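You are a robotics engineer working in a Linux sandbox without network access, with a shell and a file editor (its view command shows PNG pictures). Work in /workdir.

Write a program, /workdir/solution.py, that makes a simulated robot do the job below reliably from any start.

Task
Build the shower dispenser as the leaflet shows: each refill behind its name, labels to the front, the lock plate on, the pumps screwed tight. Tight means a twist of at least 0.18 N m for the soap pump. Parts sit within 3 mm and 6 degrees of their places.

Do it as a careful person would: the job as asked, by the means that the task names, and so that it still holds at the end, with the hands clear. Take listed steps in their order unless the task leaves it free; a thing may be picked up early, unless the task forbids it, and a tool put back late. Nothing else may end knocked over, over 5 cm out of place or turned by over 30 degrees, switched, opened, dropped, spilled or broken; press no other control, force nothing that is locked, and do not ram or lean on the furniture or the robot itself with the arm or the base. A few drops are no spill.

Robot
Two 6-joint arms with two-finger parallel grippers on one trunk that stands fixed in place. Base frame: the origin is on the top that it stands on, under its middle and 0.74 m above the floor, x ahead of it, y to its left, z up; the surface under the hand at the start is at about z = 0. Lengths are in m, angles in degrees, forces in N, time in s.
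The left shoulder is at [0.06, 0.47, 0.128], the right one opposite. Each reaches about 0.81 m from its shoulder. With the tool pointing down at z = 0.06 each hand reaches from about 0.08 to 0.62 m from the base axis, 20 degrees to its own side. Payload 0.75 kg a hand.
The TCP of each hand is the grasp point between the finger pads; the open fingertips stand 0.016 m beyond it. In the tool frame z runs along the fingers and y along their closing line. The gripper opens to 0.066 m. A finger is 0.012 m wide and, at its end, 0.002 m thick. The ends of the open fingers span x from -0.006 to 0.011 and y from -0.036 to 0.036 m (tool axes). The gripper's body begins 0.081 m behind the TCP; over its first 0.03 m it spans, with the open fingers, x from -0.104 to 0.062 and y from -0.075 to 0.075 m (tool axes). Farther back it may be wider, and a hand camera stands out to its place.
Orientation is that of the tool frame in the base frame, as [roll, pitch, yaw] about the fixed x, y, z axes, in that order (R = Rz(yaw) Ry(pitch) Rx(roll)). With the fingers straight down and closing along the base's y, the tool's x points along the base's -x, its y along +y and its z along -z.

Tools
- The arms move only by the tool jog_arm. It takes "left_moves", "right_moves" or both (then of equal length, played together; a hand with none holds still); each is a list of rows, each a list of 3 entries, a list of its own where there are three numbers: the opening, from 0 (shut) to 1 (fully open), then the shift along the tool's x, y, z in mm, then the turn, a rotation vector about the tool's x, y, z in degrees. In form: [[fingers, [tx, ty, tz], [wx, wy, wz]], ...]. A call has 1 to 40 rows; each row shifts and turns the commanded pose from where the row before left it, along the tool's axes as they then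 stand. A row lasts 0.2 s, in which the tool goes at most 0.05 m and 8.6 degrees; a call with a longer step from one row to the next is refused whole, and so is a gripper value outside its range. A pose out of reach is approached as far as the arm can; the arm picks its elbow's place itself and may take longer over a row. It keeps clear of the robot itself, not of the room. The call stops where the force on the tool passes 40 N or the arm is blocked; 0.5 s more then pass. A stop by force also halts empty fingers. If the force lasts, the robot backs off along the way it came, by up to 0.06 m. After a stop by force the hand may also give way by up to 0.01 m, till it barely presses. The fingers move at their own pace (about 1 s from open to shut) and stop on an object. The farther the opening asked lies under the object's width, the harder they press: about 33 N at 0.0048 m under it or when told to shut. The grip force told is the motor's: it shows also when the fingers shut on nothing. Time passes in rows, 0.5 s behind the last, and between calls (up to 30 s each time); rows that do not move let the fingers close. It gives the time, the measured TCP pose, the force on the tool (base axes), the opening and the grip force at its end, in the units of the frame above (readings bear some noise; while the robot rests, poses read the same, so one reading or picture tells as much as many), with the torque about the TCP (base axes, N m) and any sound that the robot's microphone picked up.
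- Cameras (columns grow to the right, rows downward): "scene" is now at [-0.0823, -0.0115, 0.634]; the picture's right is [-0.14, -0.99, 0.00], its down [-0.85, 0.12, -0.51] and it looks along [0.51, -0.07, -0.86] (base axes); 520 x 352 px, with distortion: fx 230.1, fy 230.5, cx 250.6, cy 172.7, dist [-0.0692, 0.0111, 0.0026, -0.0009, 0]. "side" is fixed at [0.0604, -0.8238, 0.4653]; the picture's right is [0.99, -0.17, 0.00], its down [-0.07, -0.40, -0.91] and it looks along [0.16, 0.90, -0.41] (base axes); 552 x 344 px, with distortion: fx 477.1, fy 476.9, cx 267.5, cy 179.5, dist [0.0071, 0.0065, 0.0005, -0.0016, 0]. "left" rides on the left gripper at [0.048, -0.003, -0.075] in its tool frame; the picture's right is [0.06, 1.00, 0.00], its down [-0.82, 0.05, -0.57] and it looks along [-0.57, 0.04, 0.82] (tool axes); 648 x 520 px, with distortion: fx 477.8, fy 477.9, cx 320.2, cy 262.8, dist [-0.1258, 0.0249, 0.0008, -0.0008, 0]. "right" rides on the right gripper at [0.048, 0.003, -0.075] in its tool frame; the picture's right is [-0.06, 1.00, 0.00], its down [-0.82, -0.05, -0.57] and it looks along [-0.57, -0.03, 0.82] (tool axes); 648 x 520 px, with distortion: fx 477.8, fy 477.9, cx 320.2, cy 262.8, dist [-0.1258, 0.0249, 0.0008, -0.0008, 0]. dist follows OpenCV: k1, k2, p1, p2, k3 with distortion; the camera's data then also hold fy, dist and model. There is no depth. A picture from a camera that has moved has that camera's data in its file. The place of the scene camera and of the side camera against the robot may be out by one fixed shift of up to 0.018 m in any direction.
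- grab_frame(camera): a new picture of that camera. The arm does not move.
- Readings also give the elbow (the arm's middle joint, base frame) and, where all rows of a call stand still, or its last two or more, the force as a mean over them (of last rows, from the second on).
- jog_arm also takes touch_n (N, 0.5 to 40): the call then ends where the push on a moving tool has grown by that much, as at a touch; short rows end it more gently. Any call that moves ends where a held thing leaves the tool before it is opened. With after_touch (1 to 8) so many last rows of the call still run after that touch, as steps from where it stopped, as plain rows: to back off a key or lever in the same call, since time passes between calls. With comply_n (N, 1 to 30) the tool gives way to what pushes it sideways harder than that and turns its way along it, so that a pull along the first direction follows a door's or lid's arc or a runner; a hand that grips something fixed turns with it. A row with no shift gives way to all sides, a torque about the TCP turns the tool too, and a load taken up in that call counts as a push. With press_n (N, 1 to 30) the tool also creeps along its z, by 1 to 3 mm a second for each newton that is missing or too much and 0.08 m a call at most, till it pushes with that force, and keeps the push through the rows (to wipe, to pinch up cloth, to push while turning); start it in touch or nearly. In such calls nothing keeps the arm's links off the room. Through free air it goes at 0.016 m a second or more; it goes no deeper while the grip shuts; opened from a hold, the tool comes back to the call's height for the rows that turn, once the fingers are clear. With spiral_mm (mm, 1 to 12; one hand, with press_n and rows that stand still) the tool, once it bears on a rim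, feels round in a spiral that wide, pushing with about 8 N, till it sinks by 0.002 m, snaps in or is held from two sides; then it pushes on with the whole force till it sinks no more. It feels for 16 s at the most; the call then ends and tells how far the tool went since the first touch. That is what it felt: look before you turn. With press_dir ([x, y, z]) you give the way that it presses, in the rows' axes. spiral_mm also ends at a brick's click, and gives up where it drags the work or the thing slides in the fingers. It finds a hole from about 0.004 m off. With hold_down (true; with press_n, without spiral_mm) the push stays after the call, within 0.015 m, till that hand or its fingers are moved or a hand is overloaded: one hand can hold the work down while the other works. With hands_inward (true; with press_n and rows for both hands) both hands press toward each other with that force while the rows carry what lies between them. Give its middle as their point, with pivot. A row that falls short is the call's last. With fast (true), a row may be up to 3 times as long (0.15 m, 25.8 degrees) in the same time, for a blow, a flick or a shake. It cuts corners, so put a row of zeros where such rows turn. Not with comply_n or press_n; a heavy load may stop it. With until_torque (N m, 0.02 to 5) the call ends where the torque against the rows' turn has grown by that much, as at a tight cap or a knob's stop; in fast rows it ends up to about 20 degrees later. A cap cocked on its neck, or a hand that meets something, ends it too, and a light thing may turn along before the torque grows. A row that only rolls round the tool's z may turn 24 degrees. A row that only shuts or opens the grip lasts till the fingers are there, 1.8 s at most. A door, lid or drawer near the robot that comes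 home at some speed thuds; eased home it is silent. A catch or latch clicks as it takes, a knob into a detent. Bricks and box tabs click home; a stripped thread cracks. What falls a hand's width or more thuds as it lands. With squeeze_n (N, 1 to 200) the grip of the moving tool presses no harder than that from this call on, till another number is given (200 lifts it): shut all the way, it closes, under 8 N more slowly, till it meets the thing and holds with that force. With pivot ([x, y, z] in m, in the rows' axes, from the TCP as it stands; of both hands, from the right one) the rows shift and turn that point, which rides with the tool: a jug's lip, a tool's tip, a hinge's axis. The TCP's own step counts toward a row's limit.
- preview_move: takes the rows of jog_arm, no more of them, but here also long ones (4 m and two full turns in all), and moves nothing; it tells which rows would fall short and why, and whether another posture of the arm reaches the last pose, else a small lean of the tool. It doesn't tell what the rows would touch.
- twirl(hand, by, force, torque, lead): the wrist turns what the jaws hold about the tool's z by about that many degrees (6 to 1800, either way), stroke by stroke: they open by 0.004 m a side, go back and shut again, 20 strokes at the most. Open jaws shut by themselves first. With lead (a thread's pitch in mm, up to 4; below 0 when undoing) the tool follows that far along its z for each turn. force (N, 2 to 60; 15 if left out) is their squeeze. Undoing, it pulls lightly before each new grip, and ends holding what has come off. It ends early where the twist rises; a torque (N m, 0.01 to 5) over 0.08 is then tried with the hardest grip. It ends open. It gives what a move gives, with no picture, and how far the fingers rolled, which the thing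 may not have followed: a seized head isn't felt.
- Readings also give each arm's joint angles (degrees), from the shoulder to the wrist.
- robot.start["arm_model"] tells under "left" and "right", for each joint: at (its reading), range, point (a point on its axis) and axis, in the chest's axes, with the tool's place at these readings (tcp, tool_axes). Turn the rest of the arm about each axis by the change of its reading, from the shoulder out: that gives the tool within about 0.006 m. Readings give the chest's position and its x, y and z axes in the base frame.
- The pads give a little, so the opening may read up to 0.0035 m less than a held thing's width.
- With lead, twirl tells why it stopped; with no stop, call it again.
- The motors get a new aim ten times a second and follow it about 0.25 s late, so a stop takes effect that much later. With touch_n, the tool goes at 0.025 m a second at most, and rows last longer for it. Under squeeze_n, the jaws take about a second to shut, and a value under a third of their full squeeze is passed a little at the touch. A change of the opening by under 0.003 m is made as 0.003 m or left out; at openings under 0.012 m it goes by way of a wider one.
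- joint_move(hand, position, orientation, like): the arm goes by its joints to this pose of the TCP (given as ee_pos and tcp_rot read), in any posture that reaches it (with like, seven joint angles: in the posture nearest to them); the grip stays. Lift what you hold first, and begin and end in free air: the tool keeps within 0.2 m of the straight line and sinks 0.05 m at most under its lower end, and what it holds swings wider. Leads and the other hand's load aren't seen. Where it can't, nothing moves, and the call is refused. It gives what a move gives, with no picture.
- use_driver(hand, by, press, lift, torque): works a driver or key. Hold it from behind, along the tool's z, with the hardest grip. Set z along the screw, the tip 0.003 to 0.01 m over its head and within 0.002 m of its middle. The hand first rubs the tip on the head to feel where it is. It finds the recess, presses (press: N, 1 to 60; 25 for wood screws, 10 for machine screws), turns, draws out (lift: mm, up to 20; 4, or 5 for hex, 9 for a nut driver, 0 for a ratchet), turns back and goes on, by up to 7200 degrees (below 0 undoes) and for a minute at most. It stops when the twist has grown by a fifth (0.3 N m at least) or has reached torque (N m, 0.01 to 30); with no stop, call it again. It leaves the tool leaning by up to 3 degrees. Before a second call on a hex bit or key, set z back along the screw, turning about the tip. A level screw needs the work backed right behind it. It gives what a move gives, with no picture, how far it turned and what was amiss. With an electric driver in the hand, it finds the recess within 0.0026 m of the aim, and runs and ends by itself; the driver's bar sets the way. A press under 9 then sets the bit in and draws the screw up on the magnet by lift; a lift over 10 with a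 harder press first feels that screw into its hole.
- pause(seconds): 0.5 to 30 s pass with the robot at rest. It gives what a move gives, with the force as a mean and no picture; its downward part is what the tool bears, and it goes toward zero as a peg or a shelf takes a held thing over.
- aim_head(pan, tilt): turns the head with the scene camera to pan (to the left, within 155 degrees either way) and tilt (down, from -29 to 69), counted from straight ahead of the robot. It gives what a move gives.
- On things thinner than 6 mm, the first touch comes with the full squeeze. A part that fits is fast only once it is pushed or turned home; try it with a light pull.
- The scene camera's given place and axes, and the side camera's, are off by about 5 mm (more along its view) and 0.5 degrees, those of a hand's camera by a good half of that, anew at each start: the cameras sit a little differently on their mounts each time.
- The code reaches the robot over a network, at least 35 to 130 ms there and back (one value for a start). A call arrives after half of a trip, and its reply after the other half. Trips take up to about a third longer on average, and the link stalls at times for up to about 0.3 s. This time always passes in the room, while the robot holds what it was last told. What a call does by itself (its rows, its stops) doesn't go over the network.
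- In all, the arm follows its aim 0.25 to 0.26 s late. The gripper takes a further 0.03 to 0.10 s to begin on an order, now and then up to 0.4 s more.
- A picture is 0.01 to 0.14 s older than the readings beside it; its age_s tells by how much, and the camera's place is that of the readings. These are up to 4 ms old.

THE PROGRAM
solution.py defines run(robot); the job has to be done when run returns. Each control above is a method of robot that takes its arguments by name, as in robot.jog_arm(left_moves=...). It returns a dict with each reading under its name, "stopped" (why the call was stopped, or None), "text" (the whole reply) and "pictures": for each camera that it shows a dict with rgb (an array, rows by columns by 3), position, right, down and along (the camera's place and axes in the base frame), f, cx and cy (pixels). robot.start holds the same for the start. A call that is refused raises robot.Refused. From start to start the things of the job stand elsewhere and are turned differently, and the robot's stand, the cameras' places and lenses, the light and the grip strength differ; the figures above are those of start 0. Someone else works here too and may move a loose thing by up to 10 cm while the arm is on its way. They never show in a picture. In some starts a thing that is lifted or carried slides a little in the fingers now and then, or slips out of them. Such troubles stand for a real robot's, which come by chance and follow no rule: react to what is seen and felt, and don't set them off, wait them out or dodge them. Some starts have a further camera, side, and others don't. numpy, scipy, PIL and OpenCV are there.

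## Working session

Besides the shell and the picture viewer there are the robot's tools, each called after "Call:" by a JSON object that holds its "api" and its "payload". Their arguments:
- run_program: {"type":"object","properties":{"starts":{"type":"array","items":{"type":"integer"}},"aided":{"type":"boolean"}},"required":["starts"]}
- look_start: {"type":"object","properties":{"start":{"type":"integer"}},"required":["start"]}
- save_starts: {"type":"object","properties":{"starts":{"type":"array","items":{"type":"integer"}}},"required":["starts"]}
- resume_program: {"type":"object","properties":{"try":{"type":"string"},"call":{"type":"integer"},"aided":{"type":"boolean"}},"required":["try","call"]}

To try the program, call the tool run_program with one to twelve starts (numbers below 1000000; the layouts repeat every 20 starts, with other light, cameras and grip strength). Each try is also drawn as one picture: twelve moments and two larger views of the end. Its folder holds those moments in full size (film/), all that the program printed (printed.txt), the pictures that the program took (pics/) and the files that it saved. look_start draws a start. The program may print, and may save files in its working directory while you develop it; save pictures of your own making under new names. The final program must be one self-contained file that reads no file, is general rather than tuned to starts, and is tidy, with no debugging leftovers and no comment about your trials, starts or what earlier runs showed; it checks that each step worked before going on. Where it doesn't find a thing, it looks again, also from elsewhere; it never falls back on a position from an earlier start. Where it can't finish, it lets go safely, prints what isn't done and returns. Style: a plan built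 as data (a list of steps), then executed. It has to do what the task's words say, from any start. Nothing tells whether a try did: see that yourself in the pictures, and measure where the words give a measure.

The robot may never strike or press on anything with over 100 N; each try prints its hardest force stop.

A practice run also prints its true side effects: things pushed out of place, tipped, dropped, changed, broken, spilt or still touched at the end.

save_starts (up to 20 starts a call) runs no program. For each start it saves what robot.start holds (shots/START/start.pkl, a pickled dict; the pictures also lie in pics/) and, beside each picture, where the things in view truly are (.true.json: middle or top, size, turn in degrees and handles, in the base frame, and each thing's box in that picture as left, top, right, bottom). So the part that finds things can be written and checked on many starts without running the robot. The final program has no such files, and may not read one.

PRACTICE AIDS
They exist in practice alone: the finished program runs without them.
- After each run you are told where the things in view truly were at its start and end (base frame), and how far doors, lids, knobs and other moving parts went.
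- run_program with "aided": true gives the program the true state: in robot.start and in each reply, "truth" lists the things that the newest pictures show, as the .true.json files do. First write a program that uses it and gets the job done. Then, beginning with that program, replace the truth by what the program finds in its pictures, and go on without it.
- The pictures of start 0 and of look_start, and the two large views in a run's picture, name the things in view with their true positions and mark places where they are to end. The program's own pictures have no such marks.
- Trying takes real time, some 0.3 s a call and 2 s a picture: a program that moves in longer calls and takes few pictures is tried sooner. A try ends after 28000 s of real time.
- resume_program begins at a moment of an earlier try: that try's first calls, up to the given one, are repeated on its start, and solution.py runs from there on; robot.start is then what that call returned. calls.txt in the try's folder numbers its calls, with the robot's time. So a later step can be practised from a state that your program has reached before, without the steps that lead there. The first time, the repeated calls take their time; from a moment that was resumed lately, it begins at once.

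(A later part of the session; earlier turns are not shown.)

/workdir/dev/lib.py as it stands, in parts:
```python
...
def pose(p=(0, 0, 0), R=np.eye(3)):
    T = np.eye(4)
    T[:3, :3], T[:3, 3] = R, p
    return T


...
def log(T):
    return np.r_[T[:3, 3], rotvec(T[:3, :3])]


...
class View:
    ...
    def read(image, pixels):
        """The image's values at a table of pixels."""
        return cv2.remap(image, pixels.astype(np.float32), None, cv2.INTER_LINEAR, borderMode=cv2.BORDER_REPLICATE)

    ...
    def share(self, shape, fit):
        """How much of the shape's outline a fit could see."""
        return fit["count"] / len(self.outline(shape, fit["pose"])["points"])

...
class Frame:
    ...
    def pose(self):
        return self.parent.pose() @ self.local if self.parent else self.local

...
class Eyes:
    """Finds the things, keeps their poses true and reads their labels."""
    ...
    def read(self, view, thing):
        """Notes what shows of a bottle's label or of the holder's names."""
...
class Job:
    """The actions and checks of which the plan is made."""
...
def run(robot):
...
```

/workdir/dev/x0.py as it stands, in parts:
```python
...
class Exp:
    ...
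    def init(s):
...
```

```bash
cd /workdir && cat src/i_hands.py src/j_job.py; cat dev/build.py dev/dbg.py dev/spy.py dev/mock.py dev/t7.py
```

```text
# ---------------------------------------------------------------- handling

THREAD_TURN, THREAD_PITCH = 720, 0.003
RUN_IN, OVERRUN = 25, 20
FIRM_TWIST = 0.3
NUDGES = ((0, 0, 0), (0, 0, 0), (0, 1, 0.5), (0, -1, -0.5), (1, 0, 0), (-1, 0, 0))


class Hands:
    """Takes things, sets them into their places and screws the pumps on."""

    def __init__(self, room, arms, eyes):
        self.room, self.arms, self.eyes = room, arms, eyes
        self.threads, self.misfits = {}, []

    def close_on(self, arm, thing, goal, second_look):
        """Brings the open fingers round a thing, to the pose that goal gives, and shuts them."""
        arm.set_grip(WIDTH[thing.kind] + SPARE)
        arm.travel(backed(arm, goal()))
        self.eyes.look(arm, thing)
        if second_look:
            self.eyes.glance()
            arm.straight(backed(arm, goal(), 0.025))
            arm.settle(backed(arm, goal(), 0.025), tries=2)
            self.eyes.look(arm, thing)
        else:
            arm.settle(backed(arm, goal()), tolerance=3 * MM, tries=2)
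        arm.straight(goal())
        arm.settle(goal())
        arm.set_grip(0)
        if abs(arm.opening - WIDTH[thing.kind]) > 0.005:
            thing.lose()
            raise Trouble(f"the fingers didn't close on the {thing.name}")

    def let_go(self, arm, thing, place):
        arm.set_grip(WIDTH[thing.kind] + SPARE)
        thing.put(place)
        if place.parent:
            place.parent.root().loosen(spread(1, 1, 0, 0, 0, 0.5))
        arm.restart()
        arm.straight(backed(arm, arm.pose()))
        self.eyes.look(arm, thing)

    def pick(self, arm, thing, grasp):
        self.close_on(arm, thing, lambda: thing.pose() @ grasp, second_look=True)
        lift = max(thing.place.depth + HOVER, 0.03)
        thing.put(Place(arm.tool, inv(arm.pose()) @ thing.pose(), spread(2, 2, 2, 2.5, 2.5, 2.5)))
        arm.straight(raised(arm.pose(), lift))
        arm.joints.loosen(np.full(6, 0.1 * DEG))
        self.eyes.look(arm, thing)

    @staticmethod
    def lower(arm, thing, target, depth):
        """Lowers a held thing toward its target, steering it, till it sinks no more."""
        seat, foot = target @ inv(thing.local), thing.local[:3, 3]
        height, trim, stuck = -arm.miss(seat, foot)[2], np.zeros(3), 0
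        while stuck < (1 if height < 0.003 else 4) and height > -0.006:
            free = height > depth + 0.006
            step = 0.004 if height > depth - 0.006 else 0.015 if 0.025 < height < depth - 0.015 else 0.008
            arm.straight(pose(trim) @ raised(seat, height - step - 0.002 * stuck), step=0.004, free=free)
            miss = arm.miss(seat, foot)
            if not free:
                trim = np.clip(trim + 0.6 * miss * (1, 1, 0), -0.004, 0.004)
            stuck = stuck + 1 if height + miss[2] < 0.001 else 0
            height = -miss[2]

    def set_down(self, arm, thing, place):
        subjects = [thing] + [place.parent] * (place.parent is not None)

        def hover():
            return raised(place.pose(), place.depth + HOVER) @ inv(thing.local)

        arm.travel(hover())
        thing.loosen(spread(0.5, 0.5, 0.5, 1, 1, 0.5))
        self.eyes.look(arm, *subjects)
        self.eyes.glance()
        for x, y, turn in NUDGES:
            if joint_room(arm, [hover(), place.pose() @ inv(thing.local)]) < 0:
                break
            arm.settle(hover(), thing.local[:3, 3])
            self.eyes.look(arm, *subjects)
            self.lower(arm, thing, place.pose() @ exp(spread(x, y, 0, 0, 0, turn)), place.depth)
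            thing.loosen(spread(0.5, 0.5, 1, 1, 1, 0.5))
            self.eyes.look(arm, *subjects)
            if thing.pose()[2, 3] < place.pose()[2, 3] + 0.005:
                return self.let_go(arm, thing, place)
            arm.straight(hover())
        self.misfits.append(thing)
        raise Trouble(f"the {thing.name} doesn't go in")

    def best_move(self, thing, places):
        """The move that brings a thing to one of the places, or nearer to that."""
        stuck = self.misfits.count(thing) >= 2
        direct = None if stuck else plan_move(self.arms, thing, places)
        if direct and (direct[0] < 3 or thing.parent in [arm.tool for arm in self.arms]):
            return direct
        relay = plan_move(self.arms, thing, places, self.room.stops(thing))
        return min(filter(None, (direct, relay)), key=lambda move: move[0], default=None)

    def bring(self, things, places):
        """Brings the handiest of the things to one of the places, or to a stop on the way."""
        if any(arm.load() for arm in self.arms):
            held = next(arm.load() for arm in self.arms if arm.load())
            if held not in things:
                return self.put_aside()
            things = [held]
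        moves = [(*move, thing) for thing in things if thing.place for move in [self.best_move(thing, places)] if move]
        if not moves:
            self.put_aside()
            raise Trouble("no grasp leads there")
        _, arm, grasp, place, thing = cheapest(moves)[0]
        if not arm.load():
            self.pick(arm, thing, grasp)
        self.set_down(arm, thing, place)
        self.misfits = []

    def put_aside(self):
        """Sets down on a free spot whatever is held."""
        for arm in self.arms:
            thing = arm.load()
            move = thing and plan_move([arm], thing, [], self.room.stops(thing))
            if move:
                self.set_down(arm, thing, move[3])

    def screwed(self, bottle):
        """The degrees by which the pump on a bottle has been turned since it was set on."""
        spout = heading(self.room.pump_on(bottle).local)
        thread = self.threads.setdefault(bottle, {"set at": spout, "turn": 0, "tight": False})
        return thread["turn"] + wrap(thread["set at"] - spout - thread["turn"] * DEG) / DEG

    @staticmethod
    def twist(arm):
        """The torque against a clockwise turn about the pads."""
        force, torque = (np.array(arm.reply[arm.side + key]) for key in ("_ft_force", "_ft_torque"))
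        return (torque - np.cross(arm.pose()[:3, :3] @ PAD, force))[2]

    def screw(self, bottle):
        """One stroke on a bottle's pump: a long one, or near the thread's end a slow one that tightens."""
        pump, before = self.room.pump_on(bottle), self.screwed(bottle)
        thread, left = self.threads[bottle], THREAD_TURN - before
        last = left < RUN_IN + 15 or thread.get("stopped")
        wanted = max(min(left, RUN_IN + 15), 15) + OVERRUN if last else left - RUN_IN
        stroke = plan_stroke(self.arms, pump, wanted, OVERRUN + 10 if last else 0)
        if stroke is None:
            raise Trouble("the pump can't be reached")
        arm, grasp, turn = stroke
        self.close_on(arm, pump, lambda: upright_at(pump) @ grasp, second_look=False)
        start, twists = arm.joints.pose(), []
        angles = np.linspace(0, turn, int(turn / (2 if last else STROKE_STEP)) + 2)[1:]
        poses = [raised(about(apply(start, PAD), -Z * angle * DEG) @ start, -THREAD_PITCH * angle / 360)
                 for angle in angles]
        if last:
            for i in range(0, len(poses), 2):
                arm.go(poses[i:i + 2], free=False)
                twists.append(self.twist(arm))
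                if twists[-1] - np.median(twists[:3]) > FIRM_TWIST:
                    break
        else:
            arm.go(poses, free=False, until_torque=0.3)
        turned_by = (15 - heading(arm.joints.pose() @ inv(start)) / DEG) % 360 - 15
        followed = np.clip(left, turned_by - OVERRUN, turned_by) if last else turned_by
        thread["turn"] = before + followed
        sunk = min(thread["turn"], THREAD_TURN) / 360 * THREAD_PITCH
        local = pose((LOOSE_PUMP - sunk) * Z) @ turned(Z * (heading(pump.local) - followed * DEG))
        self.let_go(arm, pump, Place(bottle, local, spread(1, 1, 2, 1.5, 1.5, 10), pump.place.depth))
        gained = self.screwed(bottle) - before
        thread["stopped"] = not last and gained < min(20, turn / 2)
        thread["tight"] = bool(last and turned_by - gained > 6 and max(twists) - min(twists) > 0.18)

    def recover(self):
        """Gets both hands clear after a mishap."""
        for arm in self.arms:
            if not arm.parked:
                if arm.load():
                    arm.straight(overhead(arm.side, arm.pose(), arm.pose()[2, 3] + 0.03))
                else:
                    if arm.grip == 0 and arm.opening > 0.004:
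                        arm.set_grip(arm.opening + SPARE)
                    arm.straight(backed(arm, arm.pose(), 0.04))
                arm.park()


# ---------------------------------------------------------------- the plan

TRIES = 14


@dataclass
class Step:
    """A step is taken again and again until its check holds."""
    name: str
    action: object
    check: object
    arguments: tuple = ()


class Job:
    """The actions and checks of which the plan is made."""

    def __init__(self, robot):
        self.room = Room()
        self.arms = [Arm(robot, self.room, side) for side in SHOULDER]
        self.arms[0].other, self.arms[1].other = reversed(self.arms)
        self.eyes = Eyes(robot, self.room, self.arms)
        self.hands = Hands(self.room, self.arms, self.eyes)
        self.mounted, self.reviewed = set(), set()

    def see_fingers(self, arm):
        arm.open_wide()
        if self.eyes.see_fingers(arm):
            self.mounted.add(arm)
        else:
            self.eyes.inspect(arm, self.room.holder)

    def fingers_seen(self, arm):
        return arm in self.mounted

    def look_over(self, arm, thing, _count):
        self.eyes.inspect(arm, thing)

    def looked_over(self, arm, thing, count):
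        return self.eyes.close_looks[arm].count(thing) >= count

    def read_names(self):
        signs = self.eyes.signs
        unread = [sign for sign in itertools.product((0, 1), (0, -PITCH, PITCH)) if sign not in signs]
        if not any(self.eyes.inspect_field(self.room.holder, pose(x * MM * X) @ turned(Z * side * np.pi), SIGN)
                   for side, x in unread):
            signs.clear()
            raise Trouble("the names can't be read")

    def names_read(self):
        for side in (0, 1):
            pockets = {self.eyes.signs.get((side, x)): x for x in POCKETS}
            if self.room.front is None and set(pockets) == set(REFILLS):
                self.room.name_pockets(side, pockets)
        return self.room.front is not None

    def read_label(self, bottle):
        faces = [face for face in range(4) if face not in self.room.ink[bottle]]
        if not any(self.eyes.inspect_field(bottle, turned(Z * face * np.pi / 2), LABEL) for face in faces):
            self.hands.bring([bottle], self.room.stops(bottle)[8:40]) if faces else self.room.ink[bottle].clear()

    def label_read(self, bottle):
        return bottle.place is not None and self.room.label_turn(bottle) is not None

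    def fit_refill(self, bottle):
        if not self.label_read(bottle):
            return self.read_label(bottle)
        self.hands.bring([bottle], [self.room.own_pocket(bottle)])

    def refill_fitted(self, bottle):
        return self.label_read(bottle) and sits_in(bottle, self.room.own_pocket(bottle))

    def review_label(self, bottle):
        if not self.refill_fitted(bottle):
            return self.fit_refill(bottle)
        face = round((self.room.front - heading(bottle.local)) / (np.pi / 2)) % 4
        if np.median(self.room.ink[bottle].get(face, [0])) < INKED:
            self.eyes.inspect_field(bottle, turned(Z * face * np.pi / 2), LABEL)
        self.reviewed.add(bottle)

    def label_reviewed(self, bottle):
        return bottle in self.reviewed and self.refill_fitted(bottle)

    def fit_plate(self):
        self.hands.bring([self.room.plate], [self.room.plate_seat(turn) for turn in (0, np.pi)])

    def plate_fitted(self):
        return any(sits_in(self.room.plate, self.room.plate_seat(turn)) for turn in (0, np.pi))

    def set_pump(self, bottle):
        room = self.room
        loose = [pump for pump in room.pumps if pump.parent not in room.bottles]
        self.hands.threads.pop(bottle, None)
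        self.hands.bring(loose, [room.neck(bottle, DEG)])

    def pump_set(self, bottle):
        return self.room.pump_on(bottle) is not None

    def screw_pump(self, bottle):
        (self.hands.screw if self.pump_set(bottle) else self.set_pump)(bottle)

    def pump_tight(self, bottle):
        return self.pump_set(bottle) and self.hands.threads.get(bottle, {}).get("tight", False)

    def park(self):
        self.hands.put_aside()
        for arm in self.arms:
            arm.park()

    def parked(self):
        return all(arm.parked and not arm.load() for arm in self.arms)

    def survey_plan(self):
        room, (left, right) = self.room, self.arms
        return [
            Step("see the right fingers", self.see_fingers, self.fingers_seen, (right,)),
            Step("see the left fingers", self.see_fingers, self.fingers_seen, (left,)),
            Step("look over the pumps", self.look_over, self.looked_over, (right, room.stand, 2)),
            Step("look over the holder", self.look_over, self.looked_over, (right, room.holder, 2)),
            Step("look over the holder", self.look_over, self.looked_over, (left, room.holder, 2)),
            Step("read the names", self.read_names, self.names_read),
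            *(Step(f"find the {bottle.name} label", self.read_label, self.label_read, (bottle,))
              for bottle in room.bottles),
        ]

    def assembly_plan(self):
        """The leaflet's steps; of like parts, the one that has to be reached over the others goes first."""
        room = self.room
        bottles = sorted(room.bottles, key=lambda bottle: room.pocket(room.pocket_of[bottle.name], 0).pose()[1, 3])
        steps = [Step(f"put the {bottle.name} behind its name", self.fit_refill, self.refill_fitted, (bottle,))
                 for bottle in bottles]
        steps += [Step(f"see the {bottle.name} label in front", self.review_label, self.label_reviewed, (bottle,))
                  for bottle in bottles]
        steps += [Step("put the lock plate on", self.fit_plate, self.plate_fitted)]
        for bottle in reversed(bottles):
            steps += [Step(f"set a pump on the {bottle.name}", self.set_pump, self.pump_set, (bottle,)),
                      Step(f"screw the {bottle.name} pump tight", self.screw_pump, self.pump_tight, (bottle,))]
        return steps

    def take(self, step):
        """Takes a step till it is done; False if it can't be."""
        for _ in range(TRIES):
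            try:
                self.eyes.locate()
                if step.check(*step.arguments):
                    return True
                step.action(*step.arguments)
            except Trouble as trouble:
                print(f"{step.name}: {trouble}")
                with contextlib.suppress(Trouble):
                    self.hands.recover()
        return step.check(*step.arguments)


def sits_in(thing, place):
    distance, angle = apart(thing.pose(), place.pose())
    return thing.parent is place.parent and distance < 3 * MM and angle < 5 * DEG


def run(robot):
    job = Job(robot)
    plan = job.survey_plan()
    if all(map(job.take, plan)):
        plan = job.assembly_plan()
        all(map(job.take, plan))
    job.take(Step("clear the hands", job.park, job.parked))
    undone = [step.name for step in plan if not step.check(*step.arguments)]
    print("Not done: " + "; ".join(undone) if undone else "The dispenser is built.")
import sys,glob
def source(extra=()):
    return ''.join(open(f).read() for f in sorted(glob.glob('/workdir/src/[a-z]_*.py'))).rstrip()+'\n'+''.join('\n\n'+open(f).read() for f in extra)
if __name__=='__main__':
    open('/workdir/dev/lib.py','w').write(source())
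    if len(sys.argv)>1: open('/workdir/solution.py','w').write(source([f'/workdir/dev/{n}.py' for n in sys.argv[1:] if n!='final']))
import pickle,time,traceback
np.set_printoptions(precision=2,suppress=True,linewidth=200)
OFF={'dispenser holder':(0,0,.07),'shampoo refill':(0,0,.06),'conditioner refill':(0,0,.06),'body wash refill':(0,0,.06),'lock plate':(0,0,.003),'soap pump':(0,-.0065,.058),'pump stand':(0,0,.037)}
def tpose(t):
    R=rot(Z*DEG*t['yaw']); return pose(np.array(t['centre'])-R@OFF[t['name']],R)
def md(d): return np.r_[d[:3]/MM,d[3:]/DEG]
class Logged:
    def __init__(s,robot): s.r=robot; s.start=robot.start; s.Refused=robot.Refused; s.log=[('start',{},robot.start)]; s.truth=robot.start.get('truth')
    def __getattr__(s,name):
        def f(**k):
            o=getattr(s.r,name)(**k); s.log.append((name,k,o))
            if name=='grab_frame' and 'truth' in o: s.truth=o['truth']
            if o.get('stopped'): print('  #',len(s.log)-1,name,'STOP',o['stopped'])
            for l in o.get('text','').split('\n'):
                if 'sound' in l.lower() or 'heard' in l.lower(): print('  #',len(s.log)-1,l)
            return o
        return f
    def save(s,pics=True):
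        for n,k,o in s.log:
            for p in o.get('pictures',{}).values(): p['rgb']=np.asarray(p['rgb'],np.uint8) if pics and 'rgb' in p else None
        pickle.dump(s.log,open('log.pkl','wb'))
def draw(view,world,scale=1.5):
    im=(255*view.light[...,::-1]**(.6/2.2)).astype(np.uint8)
    im=cv2.resize(im,None,fx=scale,fy=scale,interpolation=cv2.INTER_CUBIC)
    for t in world.things():
        if not len(t.shape.table): continue
        e=view.outline(t.shape,world.relation(t,view.camera)[0],world.screens(view,t))
        for u in e['pixels']: cv2.circle(im,tuple(np.round(((u+.5)*scale-.5)*8).astype(int)),8,(0,0,255),-1,cv2.LINE_AA,3)
    return im
NAMES={'holder':'dispenser holder','plate':'lock plate','pump':'soap pump','stand':'pump stand'}
def _err(th):
    n=NAMES.get(th.kind,th.name+' refill'); ts=[t for t in (_R.truth or []) if t['name']==n]
    if not ts: return ''
    c=apply(th.pose(),OFF[n]); t=min(ts,key=lambda t:np.linalg.norm(c-t['centre'])); per=90 if th.kind=='bottle' else 360 if th.kind=='pump' else 180
    return '{%.1f %.1f %.1f %.1f t%.0f/%d}'%(*((c-t['centre'])/MM),(heading(th.pose())/DEG-t['yaw']+per/2)%per-per/2,angle_between(th.pose()[:3,2],Z)/DEG,t['tilt'])
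def _n(): return '#%d'%(len(_R.log)-1)
def spy(cls,name,after=None,before=None):
    f=getattr(cls,name); static=isinstance(cls.__dict__[name],staticmethod)
    def g(*a,**k):
        if before: before(*a,**k)
        o=f(*a,**k)
        if after: after(o,*a,**k)
        return o
    setattr(cls,name,staticmethod(g) if static else g)
def _track(o,s,view,doubted=()):
    print(_n(),'  see',' '.join('%s%s %.2f%s'%('*'*(t in doubted),t.name[:5],v,_err(t) if t in doubted else '') for t,v in o.items()))
    cv2.imwrite('v%03d.jpg'%(len(_R.log)-1),draw(view,s.room,1))
spy(Eyes,'track',_track)
spy(Eyes,'detect',lambda o,s,v,t:print(_n(),'  detect',t.name,'%.2f'%o[0],o[1] and (o[1].parent and o[1].parent.name,o[1].pose()[:3,3]/MM)))
spy(Job,'take',lambda o,s,st:o or print('FAILED',st.name),lambda s,st:print(_n(),'t=%.0f cpu=%.0f'%(max(o.get('time_s',0) for _,_,o in _R.log[-9:]),time.process_time()),'STEP',st.name))
spy(Job,'assembly_plan',None,lambda s:print(' signs',s.eyes.signs,'ink',{b.name:{f:np.round(v,2).tolist() for f,v in i.items()} for b,i in s.room.ink.items()},'offsets',[a.joints.offsets/DEG for a in s.arms]))
spy(Hands,'pick',lambda o,s,a,t,g:print(_n(),'  picked',a.opening,'in hand',md(log(g@t.local))),lambda s,a,t,g:print(_n(),' pick',t.name,a.side,'tilt %.0f'%(angle_between(g[:3,2],-Z)/DEG)))
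spy(Hands,'set_down',lambda o,s,a,t,p:print(_n(),'  set',md(log(inv(p.pose())@t.pose()))),lambda s,a,t,p:print(_n(),' set_down',t.name,'on',p.parent and p.parent.name,p.pose()[:3,3]/MM))
spy(Hands,'lower',lambda o,a,t,T,d:print(_n(),'  lowered',md(log(inv(T)@t.pose())),a.reply[a.side+'_ft_force']),lambda a,t,T,d:print(_n(),'  lower from',md(log(inv(T)@t.pose()))))
spy(Hands,'twist',lambda o,a:_TW.append(round(float(o),2)))
_TW=[]
def _screw(o,s,b):
    print(_n(),'  stroke',[a.side for a in s.arms if not a.parked],'now %.0f'%s.screwed(b),'guess %.0f'%s.threads[b]['turn'],'z %.1f'%(s.room.pump_on(b).local[2,3]/MM),'tight',s.threads[b]['tight'],_TW); _TW.clear()
spy(Hands,'screw',_screw)
_run=run
def run(robot):
    global _R
    _R=Logged(robot)
    try: _run(_R)
    except Exception: traceback.print_exc(file=__import__('sys').stdout)
    finally:
        _R.save(False); print('\n'*60+'END calls',len(_R.log),'cpu %.0f'%time.process_time())
import sys,glob; sys.path.insert(0,'/workdir/dev')
from lib import *
exec(open('/workdir/dev/dbg.py').read())
def truth_room(d):
    L=pickle.load(open(d+'/log.pkl','rb'))
    class Rb: start=L[0][2]
    tr=[o for n,k,o in L if n=='grab_frame' and k['camera']=='scene'][2]['truth']
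    w=Room(); arms=[Arm(Rb,w,s) for s in SHOULDER]; arms[0].other,arms[1].other=arms[::-1]
    for a in arms: a.joints.angles=inverse(a.side,PARKED[a.side]); a.parked=True
    by=lambda n:[t for t in tr if t['name']==n]
    for th,n in ((w.holder,'dispenser holder'),(w.stand,'pump stand'),(w.plate,'lock plate'),*[(b,b.name+' refill') for b in w.bottles]): th.put(Place(None,tpose(by(n)[0]),ON_TABLE))
    w.plate_rest.put(Place(None,w.plate.pose(),ON_TABLE))
    for p,t in zip(w.pumps,by('soap pump')):
        if t['tilt']<20: p.put(Place(w.stand,inv(w.stand.pose())@tpose(t),ON_TABLE,.062))
        else: p.put(Place(None,pose((.345,-.36,0))@turned(Z*-50*DEG)@RESTS['pump'][1][0],ON_TABLE))
    lf=[t for n,k,o in L for t in o.get('truth',[]) if t['name']=='leaflet'][0]
    w.leaflet.put(Place(None,pose(lf['centre']*np.array([1,1,0]))@turned(Z*lf['yaw']*DEG)@pose((0,-.0965,0))@turned(X*-30*DEG),ON_TABLE))
    w.front=0; w.pocket_of=dict(zip(('shampoo','conditioner','body wash'),POCKETS))
    return w,arms
exec(open('/workdir/dev/mock.py').read())
def show(m): return 'NONE' if m is None else '%s%.0f/%.1f'%(m[1].side[0],angle_between(m[2][:3,2],-Z)/DEG,m[0])
for d in sorted(glob.glob('/workdir/runs/01[67]_start*'))[int(sys.argv[1]):int(sys.argv[2])]:
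    w,arms=truth_room(d); out=[]; t0=time.time()
    def do(th,places):
        m=plan_move(arms,th,places); s=show(m)
        if m is None or m[0]>3:
            r=plan_move(arms,th,places,w.stops(th)); s+='(relay '+show(r)+')'
        out.append(s); th.put(m[3] if m else places[0])
    order=sorted(w.bottles,key=lambda b:w.pocket(w.pocket_of[b.name],0).pose()[1,3])
    for b in order: do(b,[w.pocket(w.pocket_of[b.name],0)])
    out.append('|'); do(w.plate,[w.plate_seat(k) for k in (0,np.pi)])
    for b,p in zip(order[::-1],sorted(w.pumps,key=lambda p:p.parent is None)):
        out.append('|'); do(p,[w.neck(b,0)]); left=690; S=[]
        while left>0 and len(S)<14:
            s=plan_stroke(arms,p,left)
            if s is None: S.append('NONE'); break
            S.append('%s%.0f:%.0f'%(s[0].side[0],angle_between(s[1][:3,2],-Z)/DEG,s[2])); left-=s[2]; p.local=p.local@turned(-Z*s[2]*DEG)
        s=plan_stroke(arms,p,55,30); S.append('F '+('NONE' if s is None else '%s%.0f:%.0f'%(s[0].side[0],angle_between(s[1][:3,2],-Z)/DEG,s[2]))); p.local=p.local@turned(-Z*30*DEG)
        out.append(' '.join(S))
    print(d[-3:],' '.join(out),'%.0fs'%(time.time()-t0),flush=True)
```

```bash
cd /workdir && ls runs/018_start2 | head -20; grep -v '  see' runs/018_start2/printed.txt | cut -c1-220 | head -120
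```

```text
calls.txt
film
film.png
log.pkl
pics
printed.txt
solution.py
v008.jpg
v010.jpg
v012.jpg
v014.jpg
v016.jpg
v018.jpg
v023.jpg
v025.jpg
v027.jpg
v031.jpg
v033.jpg
v035.jpg
v039.jpg
#0 t=0 cpu=0 STEP see the right fingers
#8   detect leaflet 0.85 (None, array([448.,  54.,   0.]))
#8   detect holder 0.85 (None, array([295., -35.,   0.]))
#8   detect pump stand 0.81 (None, array([475., -75.,   0.]))
#8   detect shampoo 0.87 (None, array([350., 224.,   0.]))
#8   detect body wash 0.88 (None, array([210., 176.,   0.]))
#8   detect conditioner 0.90 (None, array([242., 324.,   0.]))
#8   detect lock plate 0.90 (None, array([126., -32.,  16.]))
#8   detect pump 0.51 ('pump stand', array([ 485.73, -131.44,   12.02]))
#8   detect pump 0.51 ('pump stand', array([ 485.73, -131.44,   12.02]))
#8   detect pump 0.51 ('pump stand', array([ 485.73, -131.44,   12.02]))
#10   detect pump 0.53 ('pump stand', array([ 486.88, -130.98,   12.02]))
#10   detect pump 0.53 ('pump stand', array([ 486.88, -130.98,   12.02]))
#10   detect pump 0.53 ('pump stand', array([ 486.88, -130.98,   12.02]))
#12   detect pump 0.52 (None, array([ 265.66, -265.5 ,   15.4 ]))
#12   detect pump 0.52 (None, array([ 265.66, -265.5 ,   15.4 ]))
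#12   detect pump 0.52 (None, array([ 265.66, -265.5 ,   15.4 ]))
#14   detect pump 0.41 (None, array([ 406.39, -192.48,   15.4 ]))
#14   detect pump 0.41 (None, array([ 406.39, -192.48,   15.4 ]))
#14   detect pump 0.41 (None, array([ 406.39, -192.48,   15.4 ]))
#16   detect pump 0.43 (None, array([159. ,   0. ,  15.4]))
#16   detect pump 0.43 (None, array([159. ,   0. ,  15.4]))
#16   detect pump 0.43 (None, array([159. ,   0. ,  15.4]))
#18   detect pump 0.35 (None, array([347.61, -33.52,  15.4 ]))
#18   detect pump 0.35 (None, array([347.61, -33.52,  15.4 ]))
#18   detect pump 0.35 (None, array([347.61, -33.52,  15.4 ]))
#23   detect pump 0.43 (None, array([364.91, -53.9 ,  15.4 ]))
#23   detect pump 0.43 (None, array([364.91, -53.9 ,  15.4 ]))
#23   detect pump 0.43 (None, array([364.91, -53.9 ,  15.4 ]))
#25   detect pump 0.34 (None, array([ 242.91, -356.1 ,   15.4 ]))
#25   detect pump 0.34 (None, array([ 242.91, -356.1 ,   15.4 ]))
#25   detect pump 0.34 (None, array([ 242.91, -356.1 ,   15.4 ]))
#27   detect pump 0.37 ('pump stand', array([ 486.41, -129.68,   12.22]))
#27   detect pump 0.37 ('pump stand', array([ 486.41, -129.68,   12.22]))
#27   detect pump 0.37 ('pump stand', array([ 486.41, -129.68,   12.22]))
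#28 t=217 cpu=224 STEP see the left fingers
#29 t=217 cpu=224 STEP look over the pumps
#33 t=243 cpu=224 STEP look over the holder
look over the holder: the holder is not where it was
#39   detect holder 0.82 (None, array([315.,   5.,   0.]))
#43 t=265 cpu=230 STEP look over the holder
#50 t=282 cpu=230 STEP read the names
#50 t=282 cpu=230 STEP find the shampoo label
#56 t=294 cpu=231 STEP find the body wash label
#62 t=306 cpu=232 STEP find the conditioner label
 signs {(0, -80): 'shampoo', (0, 0): 'conditioner', (0, 80): 'body wash', (1, -80): 'conditioner', (1, 0): 'conditioner', (1, 80): 'conditioner'} ink {'shampoo': {0: [0.0, 0.0], 1: [0.0], 2: [0.0]}, 'body wash': {0: [0.0
#64 t=311 cpu=232 STEP put the body wash behind its name
#64  pick body wash left tilt 20
#77   picked 0.0475 in hand [ 1.62 -0.34  0.21 -0.13 -0.37  0.43]
#77  set_down body wash on holder [352.18 -65.83  13.81]
#84   lower from [-0.62  0.87 39.13  0.52  0.16  0.39]
#93   lowered [-1.66 -0.65 -0.23 -0.23  0.76  0.16] [3.5, -5.6, 10.4]
#97   set [ 0.18  1.31 -0.17  0.74 -0.66  0.16]
#97 t=352 cpu=234 STEP put the conditioner behind its name
#97  pick conditioner left tilt 0
#108   picked 0.0475 in hand [ 0.12 -0.57  1.01 -0.23  0.02  0.54]
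#108  set_down conditioner on holder [323.44   8.76  13.81]
#120   lower from [ 0.54 -0.28 38.94 -0.24 -0.1  -0.26]
#134   lowered [ 0.97  1.09  3.82  0.31 -1.39  0.02] [2.7, -5.4, 14.6]
#138   set [ 0.48 -0.09  0.09 -0.19  0.1  -0.3 ]
#138 t=405 cpu=238 STEP put the shampoo behind its name
#138  pick shampoo left tilt 0
#149   picked 0.0475 in hand [ 0.44 -0.68  0.87  0.09 -0.17  0.39]
#149  set_down shampoo on holder [294.93  83.63  13.87]
#156   lower from [-0.62 -2.19 40.24  0.26 -0.27 -0.38]
#166   lowered [-0.04 -0.92  0.78 -1.29 -0.14  0.09] [2.5, -4.8, 5.4]
#170   set [-0.34 -0.96  0.53 -0.13  0.27  0.04]
#170 t=445 cpu=241 STEP see the body wash label in front
#170 t=445 cpu=241 STEP see the conditioner label in front
#170 t=445 cpu=241 STEP see the shampoo label in front
#170 t=445 cpu=241 STEP put the lock plate on
#170  pick lock plate left tilt 10
#185   picked 0.0414 in hand [ 2.64 -0.16 -0.17 -0.39 -0.51 -0.15]
#185  set_down lock plate on holder [322.51   9.96 113.33]
#193   lower from [ 0.56 -0.17 37.39  0.18 -0.01 -0.36]
#213   lowered [-0.48 -0.79  2.58 -0.38  1.98  0.12] [8.3, -12.4, 8.1]
#217   set [ 0.67  0.16  1.75 -0.07 -0.45 -0.11]
#217 t=503 cpu=243 STEP set a pump on the shampoo
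set a pump on the shampoo: no grasp leads there
set a pump on the shampoo: no grasp leads there
set a pump on the shampoo: no grasp leads there
set a pump on the shampoo: no grasp leads there
set a pump on the shampoo: no grasp leads there
set a pump on the shampoo: no grasp leads there
set a pump on the shampoo: no grasp leads there
set a pump on the shampoo: no grasp leads there
set a pump on the shampoo: no grasp leads there
set a pump on the shampoo: no grasp leads there
set a pump on the shampoo: no grasp leads there
set a pump on the shampoo: no grasp leads there
set a pump on the shampoo: no grasp leads there
set a pump on the shampoo: no grasp leads there
FAILED set a pump on the shampoo
#221 t=513 cpu=243 STEP clear the hands
Not done: set a pump on the shampoo; screw the shampoo pump tight; set a pump on the conditioner; screw the conditioner pump tight; set a pump on the body wash; screw the body wash pump tight
```

View /workdir/start0/pics/000_scene.png

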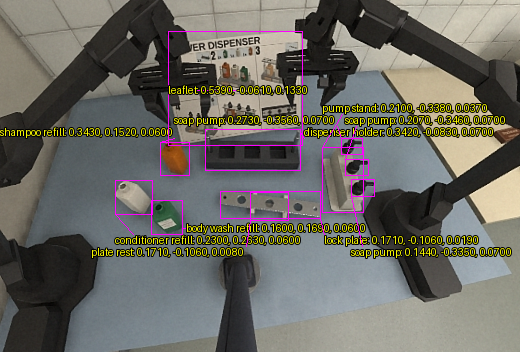

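```bash
cd /workdir && cat dev/mont.py; ls runs/018_start2/pics | head -20; grep '  see' runs/018_start2/printed.txt | head -16 | cut -c1-200
```

```text
import sys, cv2, numpy as np, os
def mont(files,out,cols=3,scale=1.0,flip=True):
    ims=[]
    for f in files:
        im=cv2.imread(f)
        if flip and ('left' in f or 'right' in f): im=im[::-1,::-1].copy()
        im=cv2.resize(im,(int(648*scale),int(520*scale)),interpolation=cv2.INTER_CUBIC if scale>1 else cv2.INTER_AREA)
        cv2.putText(im,os.path.basename(f)[:-4],(5,20),0,0.6,(0,255,255),2); ims.append(im)
    while len(ims)%cols: ims.append(np.zeros_like(ims[0]))
    cv2.imwrite(out,np.vstack([np.hstack(ims[i:i+cols]) for i in range(0,len(ims),cols)]))
if __name__=='__main__':
    mont(sys.argv[4:],sys.argv[1],int(sys.argv[2]),float(sys.argv[3]))
000_left.json
000_left.png
000_right.json
000_right.png
000_scene.json
000_scene.png
000_side.json
000_side.png
010_scene.json
010_scene.png
013_scene.json
013_scene.png
016_scene.json
016_scene.png
019_left.json
019_left.png
022_left.json
022_left.png
025_left.json
025_left.png
#8   see 
#10   see holde 0.84 lock  0.89 body  0.86 condi 0.89 shamp 0.86 pump  0.90
#12   see holde 0.83 lock  0.88 body  0.89 shamp 0.85 pump  0.89 condi 0.96
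#14   see shamp 0.92 holde 0.50 condi 0.80 pump  0.65 body  0.56 lock  0.83
#16   see holde 0.67 lock  0.89 body  0.62 shamp 0.94
#18   see holde 0.42 pump  0.21
#23   see holde 0.65 pump  0.82
#25   see holde 0.89 lock  0.81 body  0.90
#27   see holde 0.91 pump  0.63
#31   see *pump  0.73{257.7 203.4 0.3 -76.6 t0/0}
#33   see *pump  0.76{257.6 203.3 0.3 -76.6 t0/0}
#35   see *holde 0.03{-36.2 -40.7 -0.4 0.4 t0/0} lock  0.81 pump  0.79 shamp 0.96
#39   see lock  0.89 body  0.86 shamp 0.85 condi 0.90 pump  0.73
#41   see *holde 0.70{-4.0 2.6 -0.0 -0.0 t0/0} shamp 0.90 condi 0.77 body  0.80
#43   see *holde 0.72{-3.9 2.5 -0.0 -0.0 t0/0} shamp 0.82 pump  0.96
#48   see *holde 0.80{-4.5 2.3 -0.1 -0.0 t0/0} pump  0.79
```

```bash
cd /workdir && python - <<'E'
import cv2,numpy as np
d='runs/018_start2/'
ims=[cv2.imread(d+f'v{n:03d}.jpg') for n in (10,14,16,18,23,25,27,31,33)]
ims=[cv2.resize(i,(540,int(i.shape[0]*540/i.shape[1]))) for i in ims]
ims=[np.pad(i,((0,433-i.shape[0]),(0,0),(0,0))) for i in ims]
cv2.imwrite('/tmp/m.png',np.vstack([np.hstack(ims[i:i+3]) for i in (0,3,6)]))
E
```

```text
(no output)
```

View /tmp/m.png

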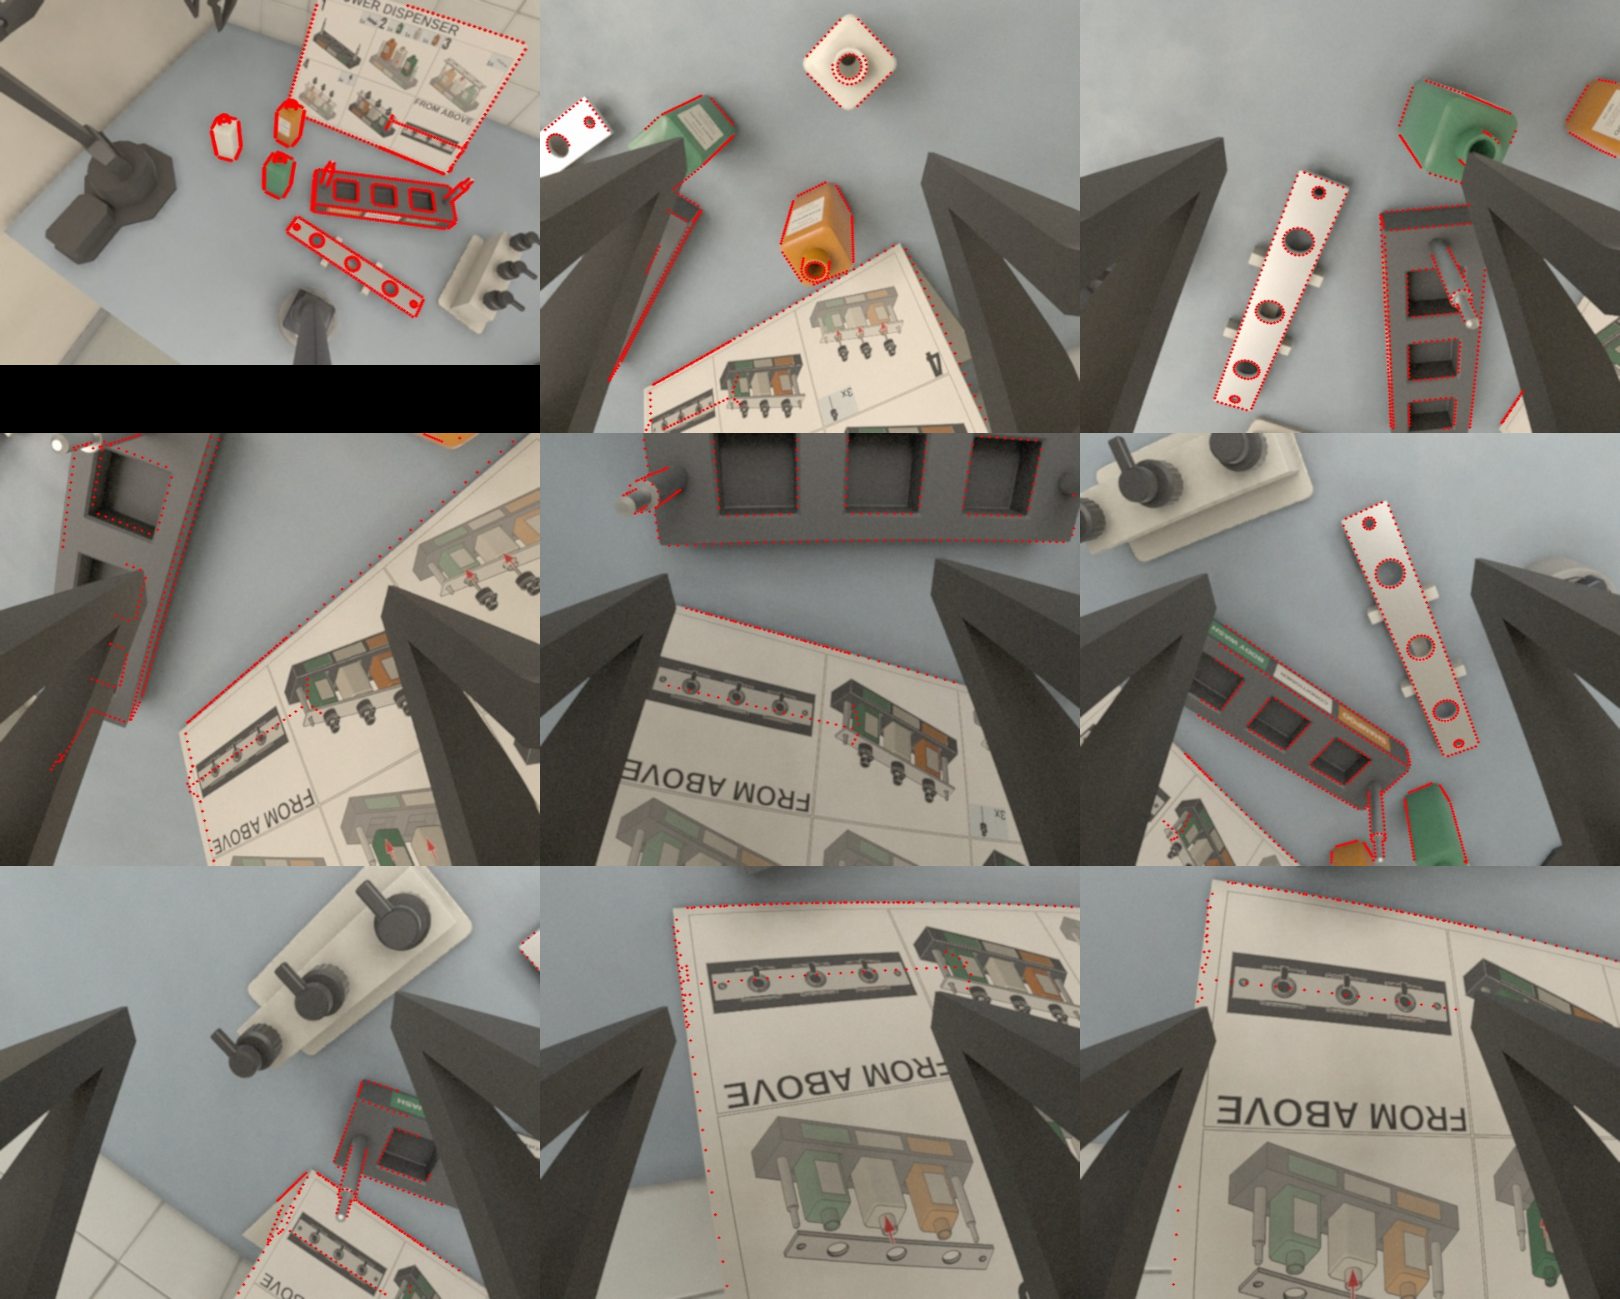

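```bash
cd /workdir && cat dev/t5.py; cat runs/018_start2/pics/010_scene.json; head -20 runs/018_start2/calls.txt; ls runs shots | head -100 | tr '\n' ' '
```

```text
import sys,glob; sys.path.insert(0,'/workdir/dev')
from lib import *
exec(open('/workdir/dev/dbg.py').read())
R={'leaflet':(leaflet_shape(),turned(-X*30*DEG),np.arange(-130,-49,4),.012),'dispenser holder':(holder_shape(),np.eye(4),np.arange(0,360,6),.01),'pump stand':(stand_shape(),np.eye(4),np.arange(0,180,9),.01)}
for n in ('shampoo','body wash','conditioner'): R[n+' refill']=(bottle_shape(n),np.eye(4),np.arange(0,90,18),.008)
R['lock plate']=(plate_shape(CREAM if len(sys.argv)>3 else ANY),pose(Z*.016),np.arange(0,180,5),.008)
for d in sorted(glob.glob('/workdir/runs/01[67]_start*'))[int(sys.argv[1]):int(sys.argv[2])]:
    L=pickle.load(open(d+'/log.pkl','rb'))
    o=[o for n,k,o in L if n=='grab_frame' and k['camera']=='scene'][2]; pic=o['pictures']['scene']
    w=World(); cam=Frame(w,None,picture_pose(pic),spread(11,11,12,.5,.5,.5)); v=View(pic,cam); out=[]
    for n,(p,sh) in FIXTURES.items():
        t=Thing(w,n,'fixed',sh); t.local=pose(p); t.located=True
    for side,k in (('left',1),('right',-1)): v.cover_balls(arm_balls(side,[pose((.33,.39*k,.28))@turned(Z*-k*15*DEG)@DOWN],.066)[0])
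    for n,(sh,rest,yaws,step) in R.items():
        th=Thing(w,n,n,sh)
        def free(T): return all(o.shape.distance(apply(inv(o.pose())@T,sh.table[::4,:3])).min()>-.012 for o in w.things() if n!='leaflet')
        C=list(itertools.islice(filter(free,v.without([t for t in w.things() if 'wall' not in t.name]).scan(sh,rest,yaws*DEG,step)),8))
        F=[v.fit(sh,inv(cam.pose())@T,np.diag(spread(6,6,6,1.5,1.5,5)**2),w.screens(v,th)) for T in C]
        for f in F:
            if f: f['merit']=f['score']*np.sqrt(f['count']/len(v.outline(sh,f['pose'])['points']))
        tr=[t for _,_,o in L for t in o.get('truth',[]) if t['name']==n][0]
        def err(f): return np.linalg.norm((apply(cam.pose()@f['pose'],OFF.get(n,(0,0,.162)))-tr['centre'])[:2])
        g=[(f['merit'],i) for i,f in enumerate(F) if f and err(f)<.04]; b=[f['merit'] for f in F if f and err(f)>=.04]
        out.append('%s %.2f@%d/%.2f'%(n[:4],*max(g,default=(0,9)),max(b,default=0)))
        if g:
            i=max(g)[1]; th.seat(None,C[i],spread(50,50,.2,.1,.1,30) if n!='leaflet' else spread(50,50,50,30,30,30)); th.located=True; w.learn(th,cam,F[i])
            if 'refill' in n: out[-1]+=str(v.hue(v.outline(sh,F[i]['pose'],w.screens(v,th))))
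            if 'leaf' in n: out[-1]+=' %.0f'%(angle_between(th.pose()[:3,2],Z)/DEG)
    print(d[-3:],' | '.join(out),flush=True); cv2.imwrite('/workdir/tmp/d%s.png'%d[-3:],draw(v,w,1.5))
{"position": [-0.0855, -0.0001, 0.6303], "right": [-0.0012, -1.0, 0.0], "down": [-0.8828, 0.001, -0.4697], "along": [0.4697, -0.0005, -0.8828], "f": 301.8, "cx": 250.6, "cy": 172.7, "fy": 302.2, "dist": [-0.0692, 0.0111, 0.0026, -0.0009, 0], "model": "radial", "age_s": 0.035}1 1.2 s jog_arm
2 5.1 s jog_arm
3 6.1 s jog_arm
4 7.4 s jog_arm
5 11.2 s jog_arm
6 12.2 s jog_arm
7 13.4 s aim_head
8 13.5 s grab_frame
9 45.0 s aim_head
10 45.1 s grab_frame
11 76.7 s aim_head
12 76.8 s grab_frame
13 108.8 s jog_arm
14 109.0 s grab_frame
15 129.9 s jog_arm
16 130.1 s grab_frame
17 148.9 s jog_arm
18 149.1 s grab_frame
19 170.9 s jog_arm
20 174.7 s jog_arm
runs: 002_start15 003_start2 004_start6 005_start15 005_start2 005_start9 006_start0 007_start0 007_start6 008_start5 009_start5 010_start5 011_start5 012_start5 013_start100 013_start101 013_start102 013_start103 013_start104 013_start105 013_start106 013_start107 013_start108 013_start109 014_start5 015_start5 016_start120 016_start121 016_start122 016_start123 016_start124 016_start125 016_start126 016_start127 016_start128 016_start129 017_start130 017_start131 017_start132 017_start133 017_start134 017_start135 017_start136 017_start137 017_start138 017_start139 018_start0 018_start2  shots: 0 1 10 11 12 13 14 15 16 17 18 19 2 3 4 5 6 7 8 9 
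```

```bash
cd /workdir && cat > dev/replay.py <<'E'
# offline replay of a run: load(dir) gives the log with pictures; Replay(log, stop) is a robot
import sys,glob,os,pickle; sys.path.insert(0,'/workdir/dev')
from lib import *
exec(open('/workdir/dev/dbg.py').read())
class Stop(BaseException): pass
class Pic(dict):
    def __getitem__(s,k):
        return cv2.imread(dict.__getitem__(s,'file'))[...,::-1].copy() if k=='rgb' else dict.__getitem__(s,k)
def load(d):
    d=glob.glob('/workdir/runs/'+d)[0]
    L=pickle.load(open(d+'/log.pkl','rb'))
    fs=sorted(glob.glob(d+'/pics/*.png'),key=lambda f:int(os.path.basename(f).split('_')[0]))
    fs=[f for f in fs if not os.path.basename(f).startswith('000')]
    for c in L[0][2]['pictures']: L[0][2]['pictures'][c]=Pic(L[0][2]['pictures'][c],file=f'{d}/pics/000_{c}.png')
    i=0
    for n,k,o in L:
        if n=='grab_frame':
            assert k['camera'] in os.path.basename(fs[i]),(fs[i],k)
            o['pictures'][k['camera']]=Pic(o['pictures'][k['camera']],file=fs[i]); i+=1
    return L
class Replay:
    class Refused(Exception): pass
    def __init__(s,L,stop=1e9): s.L=L; s.start=L[0][2]; s.i=0; s.stop=stop
    def __getattr__(s,name):
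        def f(**k):
            s.i+=1
            if s.i>s.stop or s.i>=len(s.L) or s.L[s.i][0]!=name or k.get('camera')!=s.L[s.i][1].get('camera'):
                print('replay ends at',s.i,name); raise Stop
            return s.L[s.i][2]
        return f
def upto(L,stop):
    jobs=[]; init=Job.__init__
    def hook(s,r): init(s,r); jobs.append(s)
    Job.__init__=hook
    try: run(Replay(L,stop))
    except Stop: pass
    finally: Job.__init__=init
    return jobs[0]
E
cat > /tmp/a.py <<'E'
exec(open('/workdir/dev/replay.py').read())
L=load('018_start2')
m=Eyes.match
def mm(s,v,t,p):
    o=m(s,v,t,p)
    if t.kind=='stand' and o[2]: print(p.pose()[:3,3],'%.2f'%o[0],o[2]['score'],o[2]['count'],v.share(t.shape,o[2]), (v.camera.pose()@o[2]['pose'])[:3,3])
    if t.kind=='bottle': raise Stop
    return o
Eyes.match=mm
upto(L,8)
E
python /tmp/a.py
```

```text
[ 0.23 -0.26  0.  ] 0.78 0.7765804045272016 157 1.0 [ 0.23 -0.27 -0.01]
[ 0.23 -0.3   0.  ] 0.46 0.457872281275399 156 1.0 [ 0.22 -0.31  0.  ]
[0.3  0.29 0.  ] 0.34 0.3366047670054237 145 1.0 [0.29 0.29 0.01]
[ 0.16 -0.02  0.  ] 0.53 0.5292688081999298 136 1.0 [ 0.16 -0.02  0.  ]
[0.31 0.31 0.  ] 0.33 0.332939923853664 146 1.006896551724138 [0.3 0.3 0. ]
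[ 0.29 -0.32  0.  ] 0.20 0.20110699738931972 190 1.0 [ 0.29 -0.32 -0.01]
[ 0.32 -0.32  0.  ] 0.35 0.3458478375622841 157 1.0 [ 0.32 -0.33  0.  ]
[ 0.47 -0.07  0.  ] 0.81 0.8693620990625984 89 0.6054421768707483 [ 0.48 -0.07  0.  ]
[ 0.16 -0.06  0.  ] 0.55 0.5534727827408239 144 1.0 [ 0.16 -0.08 -0.  ]
[ 0.28 -0.36  0.  ] 0.32 0.31897245764968146 153 1.0 [ 0.27 -0.37 -0.  ]
[ 0.28 -0.32  0.  ] 0.28 0.2846164062388424 153 1.0 [ 0.27 -0.32 -0.  ]
[ 0.16 -0.06  0.  ] 0.56 0.5584010550901352 144 1.0 [ 0.16 -0.08 -0.  ]
```

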